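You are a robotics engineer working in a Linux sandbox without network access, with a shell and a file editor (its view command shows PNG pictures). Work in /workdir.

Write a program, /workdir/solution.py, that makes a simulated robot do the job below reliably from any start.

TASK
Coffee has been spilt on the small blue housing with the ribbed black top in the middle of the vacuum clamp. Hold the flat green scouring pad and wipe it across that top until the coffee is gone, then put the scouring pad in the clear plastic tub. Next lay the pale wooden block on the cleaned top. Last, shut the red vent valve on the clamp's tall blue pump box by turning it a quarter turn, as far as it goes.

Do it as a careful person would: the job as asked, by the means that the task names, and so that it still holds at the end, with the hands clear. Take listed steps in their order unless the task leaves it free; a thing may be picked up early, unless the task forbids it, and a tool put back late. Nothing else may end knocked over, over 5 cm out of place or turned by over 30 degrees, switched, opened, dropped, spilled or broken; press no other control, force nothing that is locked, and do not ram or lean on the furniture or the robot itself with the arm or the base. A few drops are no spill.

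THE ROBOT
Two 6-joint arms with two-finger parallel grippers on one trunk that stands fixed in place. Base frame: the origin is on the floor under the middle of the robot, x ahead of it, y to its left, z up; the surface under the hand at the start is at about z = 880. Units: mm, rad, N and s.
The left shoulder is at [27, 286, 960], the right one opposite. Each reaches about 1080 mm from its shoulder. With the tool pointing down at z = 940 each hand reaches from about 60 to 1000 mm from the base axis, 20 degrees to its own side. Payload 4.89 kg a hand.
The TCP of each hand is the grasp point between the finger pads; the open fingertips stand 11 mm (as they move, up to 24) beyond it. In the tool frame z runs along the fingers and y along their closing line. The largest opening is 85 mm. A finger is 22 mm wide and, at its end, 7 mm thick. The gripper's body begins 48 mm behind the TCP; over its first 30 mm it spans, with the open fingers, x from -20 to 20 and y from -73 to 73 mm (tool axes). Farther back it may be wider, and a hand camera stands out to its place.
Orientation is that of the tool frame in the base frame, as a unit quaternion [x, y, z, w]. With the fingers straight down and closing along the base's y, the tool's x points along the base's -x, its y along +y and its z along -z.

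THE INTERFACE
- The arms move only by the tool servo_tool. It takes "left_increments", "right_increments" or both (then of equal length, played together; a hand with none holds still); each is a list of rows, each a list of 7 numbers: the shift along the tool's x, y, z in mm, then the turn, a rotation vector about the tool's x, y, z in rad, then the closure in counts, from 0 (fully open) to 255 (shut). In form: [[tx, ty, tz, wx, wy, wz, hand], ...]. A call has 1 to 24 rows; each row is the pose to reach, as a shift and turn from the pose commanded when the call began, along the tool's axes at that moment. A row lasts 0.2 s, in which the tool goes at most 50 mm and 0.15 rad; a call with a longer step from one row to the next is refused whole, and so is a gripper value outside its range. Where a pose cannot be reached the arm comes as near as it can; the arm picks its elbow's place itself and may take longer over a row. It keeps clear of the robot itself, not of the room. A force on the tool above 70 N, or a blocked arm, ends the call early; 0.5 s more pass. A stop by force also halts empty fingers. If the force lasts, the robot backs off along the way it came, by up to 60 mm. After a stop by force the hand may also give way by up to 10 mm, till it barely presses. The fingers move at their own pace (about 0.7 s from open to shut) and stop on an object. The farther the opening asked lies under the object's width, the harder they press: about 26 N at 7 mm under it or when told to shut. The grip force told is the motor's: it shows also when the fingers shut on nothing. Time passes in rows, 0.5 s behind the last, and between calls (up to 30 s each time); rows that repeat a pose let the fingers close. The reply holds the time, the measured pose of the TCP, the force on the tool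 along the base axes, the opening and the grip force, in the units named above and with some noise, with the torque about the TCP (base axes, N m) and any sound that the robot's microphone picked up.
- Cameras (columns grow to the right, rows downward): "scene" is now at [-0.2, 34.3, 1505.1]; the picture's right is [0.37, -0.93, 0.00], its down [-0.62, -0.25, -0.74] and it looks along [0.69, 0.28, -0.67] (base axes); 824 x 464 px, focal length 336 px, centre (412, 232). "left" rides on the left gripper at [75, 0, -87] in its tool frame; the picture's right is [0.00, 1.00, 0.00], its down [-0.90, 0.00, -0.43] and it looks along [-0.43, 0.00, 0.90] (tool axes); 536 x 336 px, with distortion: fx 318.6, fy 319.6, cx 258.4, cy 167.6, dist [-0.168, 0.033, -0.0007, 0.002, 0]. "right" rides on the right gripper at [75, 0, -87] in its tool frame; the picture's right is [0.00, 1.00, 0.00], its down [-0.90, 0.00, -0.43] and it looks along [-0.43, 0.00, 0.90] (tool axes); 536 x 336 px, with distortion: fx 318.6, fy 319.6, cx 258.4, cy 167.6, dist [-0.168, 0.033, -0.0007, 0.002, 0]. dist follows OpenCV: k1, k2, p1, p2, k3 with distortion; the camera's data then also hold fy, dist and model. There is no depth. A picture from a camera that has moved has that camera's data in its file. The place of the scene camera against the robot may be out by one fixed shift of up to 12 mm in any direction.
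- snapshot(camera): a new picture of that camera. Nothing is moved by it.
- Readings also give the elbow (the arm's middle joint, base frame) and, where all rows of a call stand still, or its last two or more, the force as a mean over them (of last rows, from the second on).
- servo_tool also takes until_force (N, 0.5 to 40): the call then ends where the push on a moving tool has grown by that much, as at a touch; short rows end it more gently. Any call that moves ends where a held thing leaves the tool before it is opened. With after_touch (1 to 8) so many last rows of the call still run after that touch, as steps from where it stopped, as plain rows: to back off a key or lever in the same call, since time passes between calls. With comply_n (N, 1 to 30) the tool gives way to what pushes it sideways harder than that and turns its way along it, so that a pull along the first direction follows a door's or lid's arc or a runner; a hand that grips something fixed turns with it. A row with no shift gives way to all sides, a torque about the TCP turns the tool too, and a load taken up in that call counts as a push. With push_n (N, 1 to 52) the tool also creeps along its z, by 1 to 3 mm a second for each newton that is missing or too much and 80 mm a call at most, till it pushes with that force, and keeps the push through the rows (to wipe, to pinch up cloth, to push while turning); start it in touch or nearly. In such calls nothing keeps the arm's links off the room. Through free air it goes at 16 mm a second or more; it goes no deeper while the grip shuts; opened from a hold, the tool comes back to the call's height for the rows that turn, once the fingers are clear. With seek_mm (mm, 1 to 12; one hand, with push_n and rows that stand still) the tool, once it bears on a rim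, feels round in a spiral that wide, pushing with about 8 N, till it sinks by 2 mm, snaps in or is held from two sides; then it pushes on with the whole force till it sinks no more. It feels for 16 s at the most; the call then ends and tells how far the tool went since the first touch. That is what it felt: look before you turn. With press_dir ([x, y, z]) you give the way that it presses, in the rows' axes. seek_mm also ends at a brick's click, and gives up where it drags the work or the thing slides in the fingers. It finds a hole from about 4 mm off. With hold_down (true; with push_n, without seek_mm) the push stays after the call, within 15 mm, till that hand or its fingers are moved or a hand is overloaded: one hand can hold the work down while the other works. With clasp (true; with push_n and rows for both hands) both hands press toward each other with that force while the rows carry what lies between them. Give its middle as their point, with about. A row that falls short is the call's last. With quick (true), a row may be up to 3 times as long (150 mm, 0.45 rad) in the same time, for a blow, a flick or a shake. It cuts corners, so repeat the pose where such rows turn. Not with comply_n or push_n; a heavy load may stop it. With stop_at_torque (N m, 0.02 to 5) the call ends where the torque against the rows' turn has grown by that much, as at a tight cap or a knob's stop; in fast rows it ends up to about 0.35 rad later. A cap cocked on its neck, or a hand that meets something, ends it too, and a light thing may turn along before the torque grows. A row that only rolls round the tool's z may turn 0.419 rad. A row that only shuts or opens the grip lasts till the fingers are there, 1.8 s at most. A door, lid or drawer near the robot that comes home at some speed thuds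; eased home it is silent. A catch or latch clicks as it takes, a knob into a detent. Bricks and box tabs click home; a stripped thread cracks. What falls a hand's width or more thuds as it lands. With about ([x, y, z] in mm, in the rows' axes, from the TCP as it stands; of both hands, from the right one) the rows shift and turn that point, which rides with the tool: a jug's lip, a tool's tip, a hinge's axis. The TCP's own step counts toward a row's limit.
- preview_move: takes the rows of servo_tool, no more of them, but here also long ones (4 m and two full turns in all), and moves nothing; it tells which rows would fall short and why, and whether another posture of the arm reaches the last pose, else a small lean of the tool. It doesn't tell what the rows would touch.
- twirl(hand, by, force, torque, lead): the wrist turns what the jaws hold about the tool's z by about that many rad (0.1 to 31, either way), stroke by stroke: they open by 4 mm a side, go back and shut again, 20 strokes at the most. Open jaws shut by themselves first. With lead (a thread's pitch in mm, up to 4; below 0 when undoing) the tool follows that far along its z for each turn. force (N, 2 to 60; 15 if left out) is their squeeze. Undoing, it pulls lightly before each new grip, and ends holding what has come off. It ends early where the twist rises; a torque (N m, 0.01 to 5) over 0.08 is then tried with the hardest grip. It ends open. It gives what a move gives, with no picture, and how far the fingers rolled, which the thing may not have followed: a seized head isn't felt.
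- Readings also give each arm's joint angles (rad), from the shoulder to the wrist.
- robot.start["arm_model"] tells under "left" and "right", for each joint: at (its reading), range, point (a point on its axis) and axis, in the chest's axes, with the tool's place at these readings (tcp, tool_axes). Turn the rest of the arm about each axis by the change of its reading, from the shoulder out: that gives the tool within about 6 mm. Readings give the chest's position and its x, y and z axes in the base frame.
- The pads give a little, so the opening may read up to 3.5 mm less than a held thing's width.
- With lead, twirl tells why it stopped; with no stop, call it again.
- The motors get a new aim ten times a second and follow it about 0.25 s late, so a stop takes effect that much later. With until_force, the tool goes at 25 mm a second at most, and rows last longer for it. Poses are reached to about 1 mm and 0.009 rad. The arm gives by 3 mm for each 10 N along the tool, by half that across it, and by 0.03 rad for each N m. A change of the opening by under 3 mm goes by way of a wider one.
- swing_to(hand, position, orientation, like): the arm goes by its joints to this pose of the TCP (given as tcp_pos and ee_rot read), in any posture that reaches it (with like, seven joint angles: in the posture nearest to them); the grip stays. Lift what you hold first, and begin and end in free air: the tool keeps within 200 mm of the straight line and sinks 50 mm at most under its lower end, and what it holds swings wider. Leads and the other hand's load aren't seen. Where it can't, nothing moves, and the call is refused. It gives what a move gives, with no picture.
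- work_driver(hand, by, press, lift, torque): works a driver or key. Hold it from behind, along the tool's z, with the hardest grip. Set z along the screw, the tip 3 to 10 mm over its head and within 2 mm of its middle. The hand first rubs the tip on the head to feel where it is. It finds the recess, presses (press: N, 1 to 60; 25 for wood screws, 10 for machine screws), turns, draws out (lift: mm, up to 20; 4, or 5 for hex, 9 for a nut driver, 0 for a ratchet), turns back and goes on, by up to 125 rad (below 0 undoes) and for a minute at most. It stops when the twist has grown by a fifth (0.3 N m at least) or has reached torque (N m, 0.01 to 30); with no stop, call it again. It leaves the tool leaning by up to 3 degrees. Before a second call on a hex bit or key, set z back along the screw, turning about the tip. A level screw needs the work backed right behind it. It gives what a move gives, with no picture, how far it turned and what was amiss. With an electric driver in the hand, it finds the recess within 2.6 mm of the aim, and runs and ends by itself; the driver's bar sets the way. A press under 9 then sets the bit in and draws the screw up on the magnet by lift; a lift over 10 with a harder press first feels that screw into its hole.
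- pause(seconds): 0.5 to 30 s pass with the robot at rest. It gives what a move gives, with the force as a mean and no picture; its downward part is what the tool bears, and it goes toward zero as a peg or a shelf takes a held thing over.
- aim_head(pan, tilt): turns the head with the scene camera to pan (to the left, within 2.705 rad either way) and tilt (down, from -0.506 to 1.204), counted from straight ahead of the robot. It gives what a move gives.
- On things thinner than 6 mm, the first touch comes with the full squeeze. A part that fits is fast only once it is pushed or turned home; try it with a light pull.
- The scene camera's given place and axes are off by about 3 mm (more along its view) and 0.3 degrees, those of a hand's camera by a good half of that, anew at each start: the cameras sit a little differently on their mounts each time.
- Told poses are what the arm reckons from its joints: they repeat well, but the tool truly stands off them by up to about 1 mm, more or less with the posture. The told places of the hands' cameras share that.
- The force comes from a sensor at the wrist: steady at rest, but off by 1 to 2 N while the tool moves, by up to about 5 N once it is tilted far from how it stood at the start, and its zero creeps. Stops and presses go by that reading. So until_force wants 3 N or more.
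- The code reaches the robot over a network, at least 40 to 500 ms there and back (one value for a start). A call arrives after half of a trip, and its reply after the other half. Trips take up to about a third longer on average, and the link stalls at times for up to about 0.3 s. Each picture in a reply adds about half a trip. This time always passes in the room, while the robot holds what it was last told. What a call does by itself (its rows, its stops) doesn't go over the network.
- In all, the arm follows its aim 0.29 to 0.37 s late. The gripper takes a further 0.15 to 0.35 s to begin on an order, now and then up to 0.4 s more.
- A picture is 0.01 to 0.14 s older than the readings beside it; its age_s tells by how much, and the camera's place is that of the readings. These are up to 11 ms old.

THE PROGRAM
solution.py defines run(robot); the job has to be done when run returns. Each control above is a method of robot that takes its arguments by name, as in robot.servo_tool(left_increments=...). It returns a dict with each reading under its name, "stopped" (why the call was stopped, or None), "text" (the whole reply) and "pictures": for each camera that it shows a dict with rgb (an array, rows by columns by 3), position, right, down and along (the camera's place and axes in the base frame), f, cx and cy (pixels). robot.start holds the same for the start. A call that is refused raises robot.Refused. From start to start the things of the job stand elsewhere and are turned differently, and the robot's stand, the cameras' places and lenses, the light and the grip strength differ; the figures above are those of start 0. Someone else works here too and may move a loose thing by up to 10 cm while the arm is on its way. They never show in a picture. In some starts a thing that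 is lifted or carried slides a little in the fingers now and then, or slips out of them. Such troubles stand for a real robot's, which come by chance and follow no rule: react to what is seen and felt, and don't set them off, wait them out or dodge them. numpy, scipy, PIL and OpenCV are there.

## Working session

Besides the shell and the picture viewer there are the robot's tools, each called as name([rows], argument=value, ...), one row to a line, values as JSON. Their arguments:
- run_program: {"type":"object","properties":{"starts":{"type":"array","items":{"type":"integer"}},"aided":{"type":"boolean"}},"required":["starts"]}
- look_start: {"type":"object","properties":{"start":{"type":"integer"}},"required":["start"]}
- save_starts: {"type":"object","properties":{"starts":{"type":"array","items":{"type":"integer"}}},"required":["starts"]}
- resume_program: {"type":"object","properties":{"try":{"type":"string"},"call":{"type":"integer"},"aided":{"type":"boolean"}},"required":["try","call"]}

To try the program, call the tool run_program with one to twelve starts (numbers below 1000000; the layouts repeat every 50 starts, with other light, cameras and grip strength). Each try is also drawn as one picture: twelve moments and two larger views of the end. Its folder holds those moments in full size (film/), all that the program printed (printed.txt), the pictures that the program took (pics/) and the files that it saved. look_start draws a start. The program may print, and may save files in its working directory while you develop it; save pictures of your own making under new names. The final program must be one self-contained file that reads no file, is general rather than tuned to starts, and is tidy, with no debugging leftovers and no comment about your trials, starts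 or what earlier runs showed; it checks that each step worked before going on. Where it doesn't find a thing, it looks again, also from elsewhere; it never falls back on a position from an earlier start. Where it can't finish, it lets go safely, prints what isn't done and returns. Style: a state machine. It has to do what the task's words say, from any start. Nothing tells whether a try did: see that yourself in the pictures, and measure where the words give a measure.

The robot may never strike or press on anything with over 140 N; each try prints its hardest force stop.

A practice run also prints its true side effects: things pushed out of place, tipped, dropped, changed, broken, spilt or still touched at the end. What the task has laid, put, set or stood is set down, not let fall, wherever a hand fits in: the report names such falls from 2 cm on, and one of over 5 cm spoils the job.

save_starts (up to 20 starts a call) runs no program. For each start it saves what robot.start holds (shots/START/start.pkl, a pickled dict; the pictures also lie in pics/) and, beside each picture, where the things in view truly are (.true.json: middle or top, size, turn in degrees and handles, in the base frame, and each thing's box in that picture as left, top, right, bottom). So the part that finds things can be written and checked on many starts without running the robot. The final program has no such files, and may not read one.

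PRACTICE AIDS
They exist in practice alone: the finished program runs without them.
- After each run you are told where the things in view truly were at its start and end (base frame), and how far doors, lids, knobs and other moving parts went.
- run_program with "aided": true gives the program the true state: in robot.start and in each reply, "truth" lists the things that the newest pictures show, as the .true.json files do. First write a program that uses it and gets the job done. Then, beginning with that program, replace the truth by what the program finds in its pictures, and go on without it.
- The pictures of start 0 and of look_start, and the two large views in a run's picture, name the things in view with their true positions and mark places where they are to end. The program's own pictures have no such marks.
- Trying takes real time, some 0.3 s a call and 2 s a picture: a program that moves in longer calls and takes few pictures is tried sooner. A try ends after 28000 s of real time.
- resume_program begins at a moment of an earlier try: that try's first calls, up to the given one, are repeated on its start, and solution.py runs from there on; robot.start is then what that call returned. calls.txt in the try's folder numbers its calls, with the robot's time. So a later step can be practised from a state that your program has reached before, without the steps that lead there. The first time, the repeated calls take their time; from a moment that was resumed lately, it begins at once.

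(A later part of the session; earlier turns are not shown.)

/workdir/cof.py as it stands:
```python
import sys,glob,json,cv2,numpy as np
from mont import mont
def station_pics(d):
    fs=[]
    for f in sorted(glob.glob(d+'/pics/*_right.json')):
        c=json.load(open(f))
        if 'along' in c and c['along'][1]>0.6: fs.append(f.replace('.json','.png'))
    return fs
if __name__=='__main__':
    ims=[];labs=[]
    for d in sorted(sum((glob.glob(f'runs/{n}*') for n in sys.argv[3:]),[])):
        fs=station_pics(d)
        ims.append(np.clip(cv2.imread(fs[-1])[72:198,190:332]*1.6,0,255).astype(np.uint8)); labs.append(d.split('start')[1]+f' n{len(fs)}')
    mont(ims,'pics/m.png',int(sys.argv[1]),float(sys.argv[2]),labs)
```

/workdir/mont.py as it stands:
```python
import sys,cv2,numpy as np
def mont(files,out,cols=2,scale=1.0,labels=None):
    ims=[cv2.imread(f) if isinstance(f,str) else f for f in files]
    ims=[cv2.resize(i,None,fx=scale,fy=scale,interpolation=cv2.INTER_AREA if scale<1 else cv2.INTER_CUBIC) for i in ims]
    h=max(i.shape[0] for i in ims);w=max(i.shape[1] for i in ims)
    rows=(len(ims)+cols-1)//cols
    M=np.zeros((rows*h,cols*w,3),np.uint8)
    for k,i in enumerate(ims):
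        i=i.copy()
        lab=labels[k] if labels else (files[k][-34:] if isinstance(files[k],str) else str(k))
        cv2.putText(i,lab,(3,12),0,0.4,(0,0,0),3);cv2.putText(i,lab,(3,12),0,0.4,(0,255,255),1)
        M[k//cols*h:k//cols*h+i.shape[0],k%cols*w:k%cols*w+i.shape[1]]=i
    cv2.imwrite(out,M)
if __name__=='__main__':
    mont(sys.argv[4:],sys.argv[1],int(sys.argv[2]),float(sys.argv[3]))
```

run_program(starts=[246,247,248,249,300,301,302,303,304,305,306,307])

```text
start 246: the program ran to its end; ended at 289 s after 128 calls; force stops 0; side effects: none; picture: runs/054_start246/film.png
truly, at the start (base frame, mm): scouring pad middle [346.0, 146.0, 885.0], turned 69.0 degrees; plastic drip tub middle [537.0, 404.0, 905.0], turned -68.0 degrees; pine offcut middle [547.0, 27.0, 898.0], turned -38.0 degrees; vacuum clamp pod top [508.0, -210.0, 965.0], turned -90.0 degrees; vacuum clamp vent valve middle [773.0, -260.0, 1061.0], turned to 90.0 degrees (shut 0.0, open 90.0); vacuum clamp switch middle [333.0, -130.0, 916.0], slid to 0.0 (shut 0.0, open 14.0)
truly, at the end (base frame, mm): scouring pad middle [534.0, 411.0, 912.0], turned 115.0 degrees; plastic drip tub middle [539.0, 405.0, 905.0], turned -68.0 degrees; pine offcut middle [507.0, -210.0, 983.0], turned 0.0 degrees; vacuum clamp pod top [508.0, -210.0, 965.0], turned -90.0 degrees; vacuum clamp vent valve middle [773.0, -260.0, 1061.0], turned to -0.0 degrees (shut 0.0, open 90.0); bare fibreboard door middle [508.0, -724.0, 925.0], turned -88.0 degrees; bare fibreboard door middle [508.0, -722.0, 907.0], turned -89.0 degrees
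truly, parts that move: vacuum clamp vent valve turns from 0 (shut) to 90 (open) degrees: 90 at the start, -0 to 90 on the way, -0 at the end; vacuum clamp switch slides from 0 (shut) to 14 (open) mm: 0 at the start, 0 to 0 on the way, 0 at the end; cabinet hinge arm turns from 0 (shut) to 100 (open) degrees: -0 at the start, -0 to -0 on the way, -0 at the end; cabinet hinge arm turns from 0 (shut) to 100 (open) degrees: -0 at the start, -0 to -0 on the way, -0 at the end; cabinet hinge arm turns from 0 (shut) to 100 (open) degrees: -0 at the start, -0 to -0 on the way, -0 at the end; cabinet hinge arm turns from 0 (shut) to 100 (open) degrees: -0 at the start, -0 to -0 on the way, -0 at the end; cabinet hinge arm turns from 0 (shut) to 100 (open) degrees: -0 at the start, -0 to -0 on the way, -0 at the end; cabinet hinge arm turns from 0 (shut) to 100 (open) degrees: -0 at the start, -0 to -0 on the way, -0 at the end
The job is done.

start 247: the program ran to its end; ended at 303 s after 131 calls; force stops 0; side effects: none; picture: runs/054_start247/film.png
truly, at the start (base frame, mm): scouring pad middle [410.0, 31.0, 885.0], turned 11.0 degrees; plastic drip tub middle [470.0, 477.0, 905.0], turned 143.0 degrees; pine offcut middle [922.0, 95.0, 898.0], turned 43.0 degrees; vacuum clamp pod top [558.0, -210.0, 965.0], turned -90.0 degrees; vacuum clamp switch middle [383.0, -130.0, 916.0], slid to 0.0 (shut 0.0, open 14.0)
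truly, at the end (base frame, mm): scouring pad middle [484.0, 466.0, 914.0], turned 143.0 degrees; plastic drip tub middle [469.0, 478.0, 905.0], turned 143.0 degrees; pine offcut middle [559.0, -210.0, 983.0], turned 1.0 degrees; vacuum clamp pod top [558.0, -210.0, 965.0], turned -90.0 degrees; vacuum clamp vent valve middle [823.0, -260.0, 1061.0], turned to -0.0 degrees (shut 0.0, open 90.0); bare fibreboard door middle [558.0, -724.0, 925.0], turned -88.0 degrees
truly, parts that move: vacuum clamp switch slides from 0 (shut) to 14 (open) mm: 0 at the start, 0 to 0 on the way, 0 at the end; vacuum clamp vent valve turns from 0 (shut) to 90 (open) degrees: 90 at the start, -0 to 90 on the way, -0 at the end; cabinet hinge arm turns from 0 (shut) to 100 (open) degrees: -0 at the start, -0 to -0 on the way, -0 at the end; cabinet hinge arm turns from 0 (shut) to 100 (open) degrees: -0 at the start, -0 to -0 on the way, -0 at the end; cabinet hinge arm turns from 0 (shut) to 100 (open) degrees: -0 at the start, -0 to -0 on the way, -0 at the end; cabinet hinge arm turns from 0 (shut) to 100 (open) degrees: -0 at the start, -0 to -0 on the way, -0 at the end; cabinet hinge arm turns from 0 (shut) to 100 (open) degrees: -0 at the start, -0 to -0 on the way, -0 at the end; cabinet hinge arm turns from 0 (shut) to 100 (open) degrees: -0 at the start, -0 to -0 on the way, -0 at the end
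The job is done.

start 248: the program ran to its end; ended at 316 s after 142 calls; force stops 0; side effects: none; picture: runs/054_start248/film.png
truly, at the start (base frame, mm): scouring pad middle [481.0, 79.0, 885.0], turned 32.0 degrees; plastic drip tub middle [429.0, 348.0, 905.0], turned -70.0 degrees; pine offcut middle [700.0, 108.0, 898.0], turned -113.0 degrees; vacuum clamp pod top [558.0, -160.0, 965.0], turned -90.0 degrees; vacuum clamp vent valve middle [823.0, -210.0, 1061.0], turned to 90.0 degrees (shut 0.0, open 90.0); vacuum clamp switch middle [383.0, -80.0, 916.0], slid to 0.0 (shut 0.0, open 14.0)
truly, at the end (base frame, mm): scouring pad middle [437.0, 332.0, 914.0], turned 110.0 degrees; plastic drip tub middle [429.0, 350.0, 905.0], turned -71.0 degrees; pine offcut middle [558.0, -160.0, 983.0], turned -180.0 degrees; vacuum clamp pod top [558.0, -160.0, 965.0], turned -90.0 degrees; vacuum clamp vent valve middle [823.0, -210.0, 1061.0], turned to -0.0 degrees (shut 0.0, open 90.0); bare fibreboard door middle [558.0, -674.0, 925.0], turned -88.0 degrees; bare fibreboard door middle [558.0, -672.0, 907.0], turned -89.0 degrees
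truly, parts that move: vacuum clamp vent valve turns from 0 (shut) to 90 (open) degrees: 90 at the start, -0 to 90 on the way, -0 at the end; vacuum clamp switch slides from 0 (shut) to 14 (open) mm: 0 at the start, 0 to 0 on the way, 0 at the end; cabinet hinge arm turns from 0 (shut) to 100 (open) degrees: -0 at the start, -0 to -0 on the way, -0 at the end; cabinet hinge arm turns from 0 (shut) to 100 (open) degrees: -0 at the start, -0 to -0 on the way, -0 at the end; cabinet hinge arm turns from 0 (shut) to 100 (open) degrees: -0 at the start, -0 to -0 on the way, -0 at the end; cabinet hinge arm turns from 0 (shut) to 100 (open) degrees: -0 at the start, -0 to -0 on the way, -0 at the end; cabinet hinge arm turns from 0 (shut) to 100 (open) degrees: -0 at the start, -0 to -0 on the way, -0 at the end; cabinet hinge arm turns from 0 (shut) to 100 (open) degrees: -0 at the start, -0 to -0 on the way, -0 at the end
The job is done.

start 249: the program ran to its end; ended at 291 s after 134 calls; force stops 0; side effects: none; picture: runs/054_start249/film.png
truly, at the start (base frame, mm): scouring pad middle [302.0, 277.0, 885.0], turned -104.0 degrees; plastic drip tub middle [354.0, 516.0, 905.0], turned 37.0 degrees; pine offcut middle [475.0, 29.0, 898.0], turned -45.0 degrees; vacuum clamp pod top [458.0, -210.0, 965.0], turned -90.0 degrees; vacuum clamp vent valve middle [723.0, -260.0, 1061.0], turned to 90.0 degrees (shut 0.0, open 90.0); vacuum clamp switch middle [283.0, -130.0, 916.0], slid to 0.0 (shut 0.0, open 14.0)
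truly, at the end (base frame, mm): scouring pad middle [347.0, 510.0, 912.0], turned 41.0 degrees; plastic drip tub middle [352.0, 518.0, 905.0], turned 38.0 degrees; pine offcut middle [456.0, -212.0, 983.0], turned 0.0 degrees; vacuum clamp pod top [458.0, -210.0, 965.0], turned -90.0 degrees; vacuum clamp vent valve middle [723.0, -260.0, 1061.0], turned to -0.0 degrees (shut 0.0, open 90.0); bare fibreboard door middle [458.0, -724.0, 925.0], turned -88.0 degrees; bare fibreboard door middle [458.0, -722.0, 907.0], turned -89.0 degrees; cabinet hinge arm middle [712.0, 299.0, 904.0], turned to -0.0 degrees (shut 0.0, open 100.0); cabinet hinge arm middle [712.0, 400.0, 904.0], turned to -0.0 degrees (shut 0.0, open 100.0); bare fibreboard door middle [458.0, -720.0, 889.0], turned -90.0 degrees
truly, parts that move: vacuum clamp vent valve turns from 0 (shut) to 90 (open) degrees: 90 at the start, -0 to 90 on the way, -0 at the end; vacuum clamp switch slides from 0 (shut) to 14 (open) mm: 0 at the start, 0 to 0 on the way, 0 at the end; cabinet hinge arm turns from 0 (shut) to 100 (open) degrees: -0 at the start, -0 to -0 on the way, -0 at the end; cabinet hinge arm turns from 0 (shut) to 100 (open) degrees: -0 at the start, -0 to -0 on the way, -0 at the end; cabinet hinge arm turns from 0 (shut) to 100 (open) degrees: -0 at the start, -0 to -0 on the way, -0 at the end; cabinet hinge arm turns from 0 (shut) to 100 (open) degrees: -0 at the start, -0 to -0 on the way, -0 at the end; cabinet hinge arm turns from 0 (shut) to 100 (open) degrees: -0 at the start, -0 to -0 on the way, -0 at the end; cabinet hinge arm turns from 0 (shut) to 100 (open) degrees: -0 at the start, -0 to -0 on the way, -0 at the end
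The job is done.

start 300: the program ran to its end; ended at 308 s after 143 calls; force stops 0; side effects: none; picture: runs/054_start300/film.png
truly, at the start (base frame, mm): scouring pad middle [460.0, 170.0, 885.0], turned 171.0 degrees; plastic drip tub middle [365.0, 391.0, 905.0], turned -28.0 degrees; pine offcut middle [774.0, 148.0, 898.0], turned -127.0 degrees; vacuum clamp pod top [508.0, -160.0, 965.0], turned -90.0 degrees; vacuum clamp vent valve middle [773.0, -210.0, 1061.0], turned to 90.0 degrees (shut 0.0, open 90.0); vacuum clamp switch middle [333.0, -80.0, 916.0], slid to 0.0 (shut 0.0, open 14.0)
truly, at the end (base frame, mm): scouring pad middle [357.0, 396.0, 912.0], turned 156.0 degrees; plastic drip tub middle [366.0, 395.0, 905.0], turned -26.0 degrees; pine offcut middle [507.0, -160.0, 983.0], turned 0.0 degrees; vacuum clamp pod top [508.0, -160.0, 965.0], turned -90.0 degrees; vacuum clamp vent valve middle [773.0, -210.0, 1061.0], turned to -0.0 degrees (shut 0.0, open 90.0); bare fibreboard door middle [508.0, -674.0, 925.0], turned -88.0 degrees; bare fibreboard door middle [508.0, -672.0, 907.0], turned -89.0 degrees; bare fibreboard door middle [508.0, -670.0, 889.0], turned -90.0 degrees
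truly, parts that move: vacuum clamp vent valve turns from 0 (shut) to 90 (open) degrees: 90 at the start, -0 to 90 on the way, -0 at the end; vacuum clamp switch slides from 0 (shut) to 14 (open) mm: 0 at the start, 0 to 0 on the way, 0 at the end; cabinet hinge arm turns from 0 (shut) to 100 (open) degrees: -0 at the start, -0 to -0 on the way, -0 at the end; cabinet hinge arm turns from 0 (shut) to 100 (open) degrees: -0 at the start, -0 to -0 on the way, -0 at the end; cabinet hinge arm turns from 0 (shut) to 100 (open) degrees: -0 at the start, -0 to -0 on the way, -0 at the end; cabinet hinge arm turns from 0 (shut) to 100 (open) degrees: -0 at the start, -0 to -0 on the way, -0 at the end; cabinet hinge arm turns from 0 (shut) to 100 (open) degrees: -0 at the start, -0 to -0 on the way, -0 at the end; cabinet hinge arm turns from 0 (shut) to 100 (open) degrees: -0 at the start, -0 to -0 on the way, -0 at the end
The job is done.

start 301: the program ran to its end; ended at 374 s after 175 calls; force stops 0; side effects: none; picture: runs/054_start301/film.png
truly, at the start (base frame, mm): scouring pad middle [389.0, 108.0, 885.0], turned -176.0 degrees; plastic drip tub middle [525.0, 329.0, 905.0], turned 31.0 degrees; pine offcut middle [755.0, 115.0, 898.0], turned -13.0 degrees; vacuum clamp pod top [558.0, -210.0, 965.0], turned -90.0 degrees; vacuum clamp vent valve middle [823.0, -260.0, 1061.0], turned to 90.0 degrees (shut 0.0, open 90.0); vacuum clamp switch middle [383.0, -130.0, 916.0], slid to 0.0 (shut 0.0, open 14.0)
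truly, at the end (base frame, mm): scouring pad middle [509.0, 317.0, 914.0], turned -148.0 degrees; plastic drip tub middle [527.0, 329.0, 905.0], turned 31.0 degrees; pine offcut middle [558.0, -210.0, 983.0], turned 0.0 degrees; vacuum clamp pod top [558.0, -210.0, 965.0], turned -90.0 degrees; vacuum clamp vent valve middle [823.0, -260.0, 1061.0], turned to 0.0 degrees (shut 0.0, open 90.0); bare fibreboard door middle [558.0, -724.0, 925.0], turned -88.0 degrees
truly, parts that move: vacuum clamp vent valve turns from 0 (shut) to 90 (open) degrees: 90 at the start, -0 to 90 on the way, 0 at the end; vacuum clamp switch slides from 0 (shut) to 14 (open) mm: 0 at the start, 0 to 0 on the way, 0 at the end; cabinet hinge arm turns from 0 (shut) to 100 (open) degrees: -0 at the start, -0 to -0 on the way, -0 at the end; cabinet hinge arm turns from 0 (shut) to 100 (open) degrees: -0 at the start, -0 to -0 on the way, -0 at the end; cabinet hinge arm turns from 0 (shut) to 100 (open) degrees: -0 at the start, -0 to -0 on the way, -0 at the end; cabinet hinge arm turns from 0 (shut) to 100 (open) degrees: -0 at the start, -0 to -0 on the way, -0 at the end; cabinet hinge arm turns from 0 (shut) to 100 (open) degrees: -0 at the start, -0 to -0 on the way, -0 at the end; cabinet hinge arm turns from 0 (shut) to 100 (open) degrees: -0 at the start, -0 to -0 on the way, -0 at the end
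The job is done.

start 302: the program ran to its end; ended at 313 s after 132 calls; force stops 0; side effects: none; picture: runs/054_start302/film.png
truly, at the start (base frame, mm): scouring pad middle [542.0, 144.0, 885.0], turned 103.0 degrees; plastic drip tub middle [565.0, 362.0, 905.0], turned 84.0 degrees; pine offcut middle [845.0, 88.0, 898.0], turned -158.0 degrees; vacuum clamp pod top [508.0, -160.0, 965.0], turned -90.0 degrees; vacuum clamp vent valve middle [773.0, -210.0, 1061.0], turned to 90.0 degrees (shut 0.0, open 90.0); vacuum clamp switch middle [333.0, -80.0, 916.0], slid to 0.0 (shut 0.0, open 14.0)
truly, at the end (base frame, mm): scouring pad middle [567.0, 371.0, 912.0], turned 88.0 degrees; plastic drip tub middle [569.0, 362.0, 905.0], turned 85.0 degrees; pine offcut middle [509.0, -159.0, 983.0], turned 180.0 degrees; vacuum clamp pod top [508.0, -160.0, 965.0], turned -90.0 degrees; vacuum clamp vent valve middle [773.0, -210.0, 1061.0], turned to 0.0 degrees (shut 0.0, open 90.0); bare fibreboard door middle [508.0, -674.0, 925.0], turned -88.0 degrees; bare fibreboard door middle [508.0, -672.0, 907.0], turned -89.0 degrees; bare fibreboard door middle [508.0, -670.0, 889.0], turned -90.0 degrees
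truly, parts that move: vacuum clamp vent valve turns from 0 (shut) to 90 (open) degrees: 90 at the start, -0 to 90 on the way, 0 at the end; vacuum clamp switch slides from 0 (shut) to 14 (open) mm: 0 at the start, 0 to 0 on the way, 0 at the end; cabinet hinge arm turns from 0 (shut) to 100 (open) degrees: -0 at the start, -0 to -0 on the way, -0 at the end; cabinet hinge arm turns from 0 (shut) to 100 (open) degrees: -0 at the start, -0 to -0 on the way, -0 at the end; cabinet hinge arm turns from 0 (shut) to 100 (open) degrees: -0 at the start, -0 to -0 on the way, -0 at the end; cabinet hinge arm turns from 0 (shut) to 100 (open) degrees: -0 at the start, -0 to -0 on the way, -0 at the end; cabinet hinge arm turns from 0 (shut) to 100 (open) degrees: -0 at the start, -0 to -0 on the way, -0 at the end; cabinet hinge arm turns from 0 (shut) to 100 (open) degrees: -0 at the start, -0 to -0 on the way, -0 at the end
The job is done.

start 303: the program ran to its end; ended at 285 s after 127 calls; force stops 0; side effects: none; picture: runs/054_start303/film.png
truly, at the start (base frame, mm): scouring pad middle [398.0, 178.0, 885.0], turned 24.0 degrees; plastic drip tub middle [607.0, 329.0, 905.0], turned -167.0 degrees; pine offcut middle [759.0, 52.0, 898.0], turned -3.0 degrees; vacuum clamp pod top [558.0, -210.0, 965.0], turned -90.0 degrees; vacuum clamp switch middle [383.0, -130.0, 916.0], slid to 0.0 (shut 0.0, open 14.0)
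truly, at the end (base frame, mm): scouring pad middle [587.0, 325.0, 914.0], turned 13.0 degrees; plastic drip tub middle [608.0, 330.0, 905.0], turned -167.0 degrees; pine offcut middle [559.0, -208.0, 983.0], turned 0.0 degrees; vacuum clamp pod top [558.0, -210.0, 965.0], turned -90.0 degrees; vacuum clamp vent valve middle [823.0, -260.0, 1061.0], turned to -0.0 degrees (shut 0.0, open 90.0); bare fibreboard door middle [558.0, -724.0, 925.0], turned -88.0 degrees
truly, parts that move: vacuum clamp switch slides from 0 (shut) to 14 (open) mm: 0 at the start, 0 to 0 on the way, 0 at the end; vacuum clamp vent valve turns from 0 (shut) to 90 (open) degrees: 90 at the start, -0 to 90 on the way, -0 at the end; cabinet hinge arm turns from 0 (shut) to 100 (open) degrees: -0 at the start, -0 to -0 on the way, -0 at the end; cabinet hinge arm turns from 0 (shut) to 100 (open) degrees: -0 at the start, -0 to -0 on the way, -0 at the end; cabinet hinge arm turns from 0 (shut) to 100 (open) degrees: -0 at the start, -0 to -0 on the way, -0 at the end; cabinet hinge arm turns from 0 (shut) to 100 (open) degrees: -0 at the start, -0 to -0 on the way, -0 at the end; cabinet hinge arm turns from 0 (shut) to 100 (open) degrees: -0 at the start, -0 to -0 on the way, -0 at the end; cabinet hinge arm turns from 0 (shut) to 100 (open) degrees: -0 at the start, -0 to -0 on the way, -0 at the end
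The job is done.

start 304: the program ran to its end; ended at 307 s after 157 calls; force stops 0; side effects: none; picture: runs/054_start304/film.png
truly, at the start (base frame, mm): scouring pad middle [320.0, 163.0, 885.0], turned 90.0 degrees; plastic drip tub middle [572.0, 186.0, 905.0], turned 155.0 degrees; pine offcut middle [417.0, 50.0, 898.0], turned 87.0 degrees; vacuum clamp pod top [508.0, -260.0, 965.0], turned -90.0 degrees; vacuum clamp vent valve middle [773.0, -310.0, 1061.0], turned to 90.0 degrees (shut 0.0, open 90.0); vacuum clamp switch middle [333.0, -180.0, 916.0], slid to 0.0 (shut 0.0, open 14.0)
truly, at the end (base frame, mm): scouring pad middle [580.0, 182.0, 912.0], turned 152.0 degrees; plastic drip tub middle [573.0, 189.0, 905.0], turned 155.0 degrees; pine offcut middle [509.0, -260.0, 983.0], turned 180.0 degrees; vacuum clamp pod top [508.0, -260.0, 965.0], turned -90.0 degrees; vacuum clamp vent valve middle [773.0, -310.0, 1061.0], turned to -0.0 degrees (shut 0.0, open 90.0)
truly, parts that move: vacuum clamp vent valve turns from 0 (shut) to 90 (open) degrees: 90 at the start, -0 to 90 on the way, -0 at the end; vacuum clamp switch slides from 0 (shut) to 14 (open) mm: 0 at the start, 0 to 0 on the way, 0 at the end; cabinet hinge arm turns from 0 (shut) to 100 (open) degrees: -0 at the start, -0 to -0 on the way, -0 at the end; cabinet hinge arm turns from 0 (shut) to 100 (open) degrees: -0 at the start, -0 to -0 on the way, -0 at the end; cabinet hinge arm turns from 0 (shut) to 100 (open) degrees: -0 at the start, -0 to -0 on the way, -0 at the end; cabinet hinge arm turns from 0 (shut) to 100 (open) degrees: -0 at the start, -0 to -0 on the way, -0 at the end; cabinet hinge arm turns from 0 (shut) to 100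 (open) degrees: -0 at the start, -0 to -0 on the way, -0 at the end; cabinet hinge arm turns from 0 (shut) to 100 (open) degrees: -0 at the start, -0 to -0 on the way, -0 at the end
The job is done.

start 305: the program ran to its end; ended at 321 s after 146 calls; force stops 0; side effects: none; picture: runs/054_start305/film.png
truly, at the start (base frame, mm): scouring pad middle [432.0, 87.0, 885.0], turned 103.0 degrees; plastic drip tub middle [507.0, 293.0, 905.0], turned 179.0 degrees; pine offcut middle [796.0, 58.0, 898.0], turned 94.0 degrees; vacuum clamp pod top [508.0, -160.0, 965.0], turned -90.0 degrees; vacuum clamp vent valve middle [773.0, -210.0, 1061.0], turned to 90.0 degrees (shut 0.0, open 90.0); vacuum clamp switch middle [333.0, -80.0, 916.0], slid to 0.0 (shut 0.0, open 14.0)
truly, at the end (base frame, mm): scouring pad middle [499.0, 293.0, 912.0], turned -177.0 degrees; plastic drip tub middle [507.0, 296.0, 905.0], turned -180.0 degrees; pine offcut middle [506.0, -162.0, 983.0], turned -180.0 degrees; vacuum clamp pod top [508.0, -160.0, 965.0], turned -90.0 degrees; vacuum clamp vent valve middle [773.0, -210.0, 1061.0], turned to -0.0 degrees (shut 0.0, open 90.0); bare fibreboard door middle [508.0, -674.0, 925.0], turned -88.0 degrees; bare fibreboard door middle [508.0, -672.0, 907.0], turned -89.0 degrees; bare fibreboard door middle [508.0, -670.0, 889.0], turned -90.0 degrees
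truly, parts that move: vacuum clamp vent valve turns from 0 (shut) to 90 (open) degrees: 90 at the start, 0 to 90 on the way, -0 at the end; vacuum clamp switch slides from 0 (shut) to 14 (open) mm: 0 at the start, 0 to 0 on the way, 0 at the end; cabinet hinge arm turns from 0 (shut) to 100 (open) degrees: -0 at the start, -0 to -0 on the way, -0 at the end; cabinet hinge arm turns from 0 (shut) to 100 (open) degrees: -0 at the start, -0 to -0 on the way, -0 at the end; cabinet hinge arm turns from 0 (shut) to 100 (open) degrees: -0 at the start, -0 to -0 on the way, -0 at the end; cabinet hinge arm turns from 0 (shut) to 100 (open) degrees: -0 at the start, -0 to -0 on the way, -0 at the end; cabinet hinge arm turns from 0 (shut) to 100 (open) degrees: -0 at the start, -0 to -0 on the way, -0 at the end; cabinet hinge arm turns from 0 (shut) to 100 (open) degrees: -0 at the start, -0 to -0 on the way, -0 at the end
The job is done.

start 306: the program ran to its end; ended at 367 s after 153 calls; force stops 0; side effects: none; picture: runs/054_start306/film.png
truly, at the start (base frame, mm): scouring pad middle [318.0, 317.0, 885.0], turned -63.0 degrees; plastic drip tub middle [543.0, 349.0, 905.0], turned 180.0 degrees; pine offcut middle [516.0, 96.0, 898.0], turned 143.0 degrees; vacuum clamp pod top [458.0, -160.0, 965.0], turned -90.0 degrees; vacuum clamp vent valve middle [723.0, -210.0, 1061.0], turned to 90.0 degrees (shut 0.0, open 90.0); vacuum clamp switch middle [283.0, -80.0, 916.0], slid to 0.0 (shut 0.0, open 14.0); cabinet hinge arm middle [712.0, 349.0, 904.0], turned to -0.0 degrees (shut 0.0, open 100.0); cabinet hinge middle [711.0, 384.0, 891.0], turned -90.0 degrees; cabinet hinge arm middle [712.0, 450.0, 904.0], turned to -0.0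 degrees (shut 0.0, open 100.0)
truly, at the end (base frame, mm): scouring pad middle [551.0, 350.0, 912.0], turned -4.0 degrees; plastic drip tub middle [543.0, 353.0, 905.0], turned 178.0 degrees; pine offcut middle [458.0, -160.0, 983.0], turned 180.0 degrees; vacuum clamp pod top [458.0, -160.0, 965.0], turned -90.0 degrees; vacuum clamp vent valve middle [723.0, -210.0, 1061.0], turned to 0.0 degrees (shut 0.0, open 90.0); bare fibreboard door middle [458.0, -674.0, 925.0], turned -88.0 degrees; bare fibreboard door middle [458.0, -672.0, 907.0], turned -89.0 degrees; bare fibreboard door middle [458.0, -670.0, 889.0], turned -90.0 degrees; cabinet hinge arm middle [712.0, 349.0, 904.0], turned to -0.0 degrees (shut 0.0, open 100.0)
truly, parts that move: vacuum clamp vent valve turns from 0 (shut) to 90 (open) degrees: 90 at the start, -0 to 90 on the way, 0 at the end; vacuum clamp switch slides from 0 (shut) to 14 (open) mm: 0 at the start, 0 to 0 on the way, 0 at the end; cabinet hinge arm turns from 0 (shut) to 100 (open) degrees: -0 at the start, -0 to -0 on the way, -0 at the end; cabinet hinge arm turns from 0 (shut) to 100 (open) degrees: -0 at the start, -0 to -0 on the way, -0 at the end; cabinet hinge arm turns from 0 (shut) to 100 (open) degrees: -0 at the start, -0 to -0 on the way, -0 at the end; cabinet hinge arm turns from 0 (shut) to 100 (open) degrees: -0 at the start, -0 to -0 on the way, -0 at the end; cabinet hinge arm turns from 0 (shut) to 100 (open) degrees: -0 at the start, -0 to -0 on the way, -0 at the end; cabinet hinge arm turns from 0 (shut) to 100 (open) degrees: -0 at the start, -0 to -0 on the way, -0 at the end
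The job is done.

start 307: the program ran to its end; ended at 562 s after 305 calls; force stops 0; side effects: none; picture: runs/054_start307/film.png
truly, at the start (base frame, mm): scouring pad middle [353.0, 15.0, 885.0], turned -141.0 degrees; plastic drip tub middle [450.0, 387.0, 905.0], turned 166.0 degrees; pine offcut middle [365.0, 223.0, 898.0], turned 153.0 degrees; vacuum clamp pod top [458.0, -210.0, 965.0], turned -90.0 degrees; vacuum clamp vent valve middle [723.0, -260.0, 1061.0], turned to 90.0 degrees (shut 0.0, open 90.0); vacuum clamp switch middle [283.0, -130.0, 916.0], slid to 0.0 (shut 0.0, open 14.0); cabinet hinge arm middle [711.0, 300.0, 904.0], turned to -0.0 degrees (shut 0.0, open 100.0)
truly, at the end (base frame, mm): scouring pad middle [441.0, 389.0, 912.0], turned 170.0 degrees; plastic drip tub middle [451.0, 390.0, 905.0], turned 167.0 degrees; pine offcut middle [460.0, -209.0, 983.0], turned -180.0 degrees; vacuum clamp pod top [458.0, -210.0, 965.0], turned -90.0 degrees; vacuum clamp vent valve middle [723.0, -260.0, 1061.0], turned to -0.0 degrees (shut 0.0, open 90.0); bare fibreboard door middle [458.0, -724.0, 925.0], turned -88.0 degrees; bare fibreboard door middle [458.0, -722.0, 907.0], turned -89.0 degrees; cabinet hinge arm middle [711.0, 300.0, 904.0], turned to -0.0 degrees (shut 0.0, open 100.0); bare fibreboard door middle [458.0, -720.0, 889.0], turned -90.0 degrees; cabinet hinge arm middle [712.0, 400.0, 904.0], turned to -0.0 degrees (shut 0.0, open 100.0)
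truly, parts that move: vacuum clamp vent valve turns from 0 (shut) to 90 (open) degrees: 90 at the start, -0 to 90 on the way, -0 at the end; vacuum clamp switch slides from 0 (shut) to 14 (open) mm: 0 at the start, 0 to 0 on the way, 0 at the end; cabinet hinge arm turns from 0 (shut) to 100 (open) degrees: -0 at the start, -0 to -0 on the way, -0 at the end; cabinet hinge arm turns from 0 (shut) to 100 (open) degrees: -0 at the start, -0 to -0 on the way, -0 at the end; cabinet hinge arm turns from 0 (shut) to 100 (open) degrees: -0 at the start, -0 to -0 on the way, -0 at the end; cabinet hinge arm turns from 0 (shut) to 100 (open) degrees: -0 at the start, -0 to -0 on the way, -0 at the end; cabinet hinge arm turns from 0 (shut) to 100 (open) degrees: -0 at the start, -0 to -0 on the way, -0 at the end; cabinet hinge arm turns from 0 (shut) to 100 (open) degrees: -0 at the start, -0 to -0 on the way, -0 at the end
stow_pad: it slipped out of the left hand
take_pad: the left arm finds no way there
The job is done.
```

```bash
cd /workdir; python3 cof.py 6 1.5 054; cmp final.py solution.py && echo same; cp solution.py solution_054.py
```

```text
same
```

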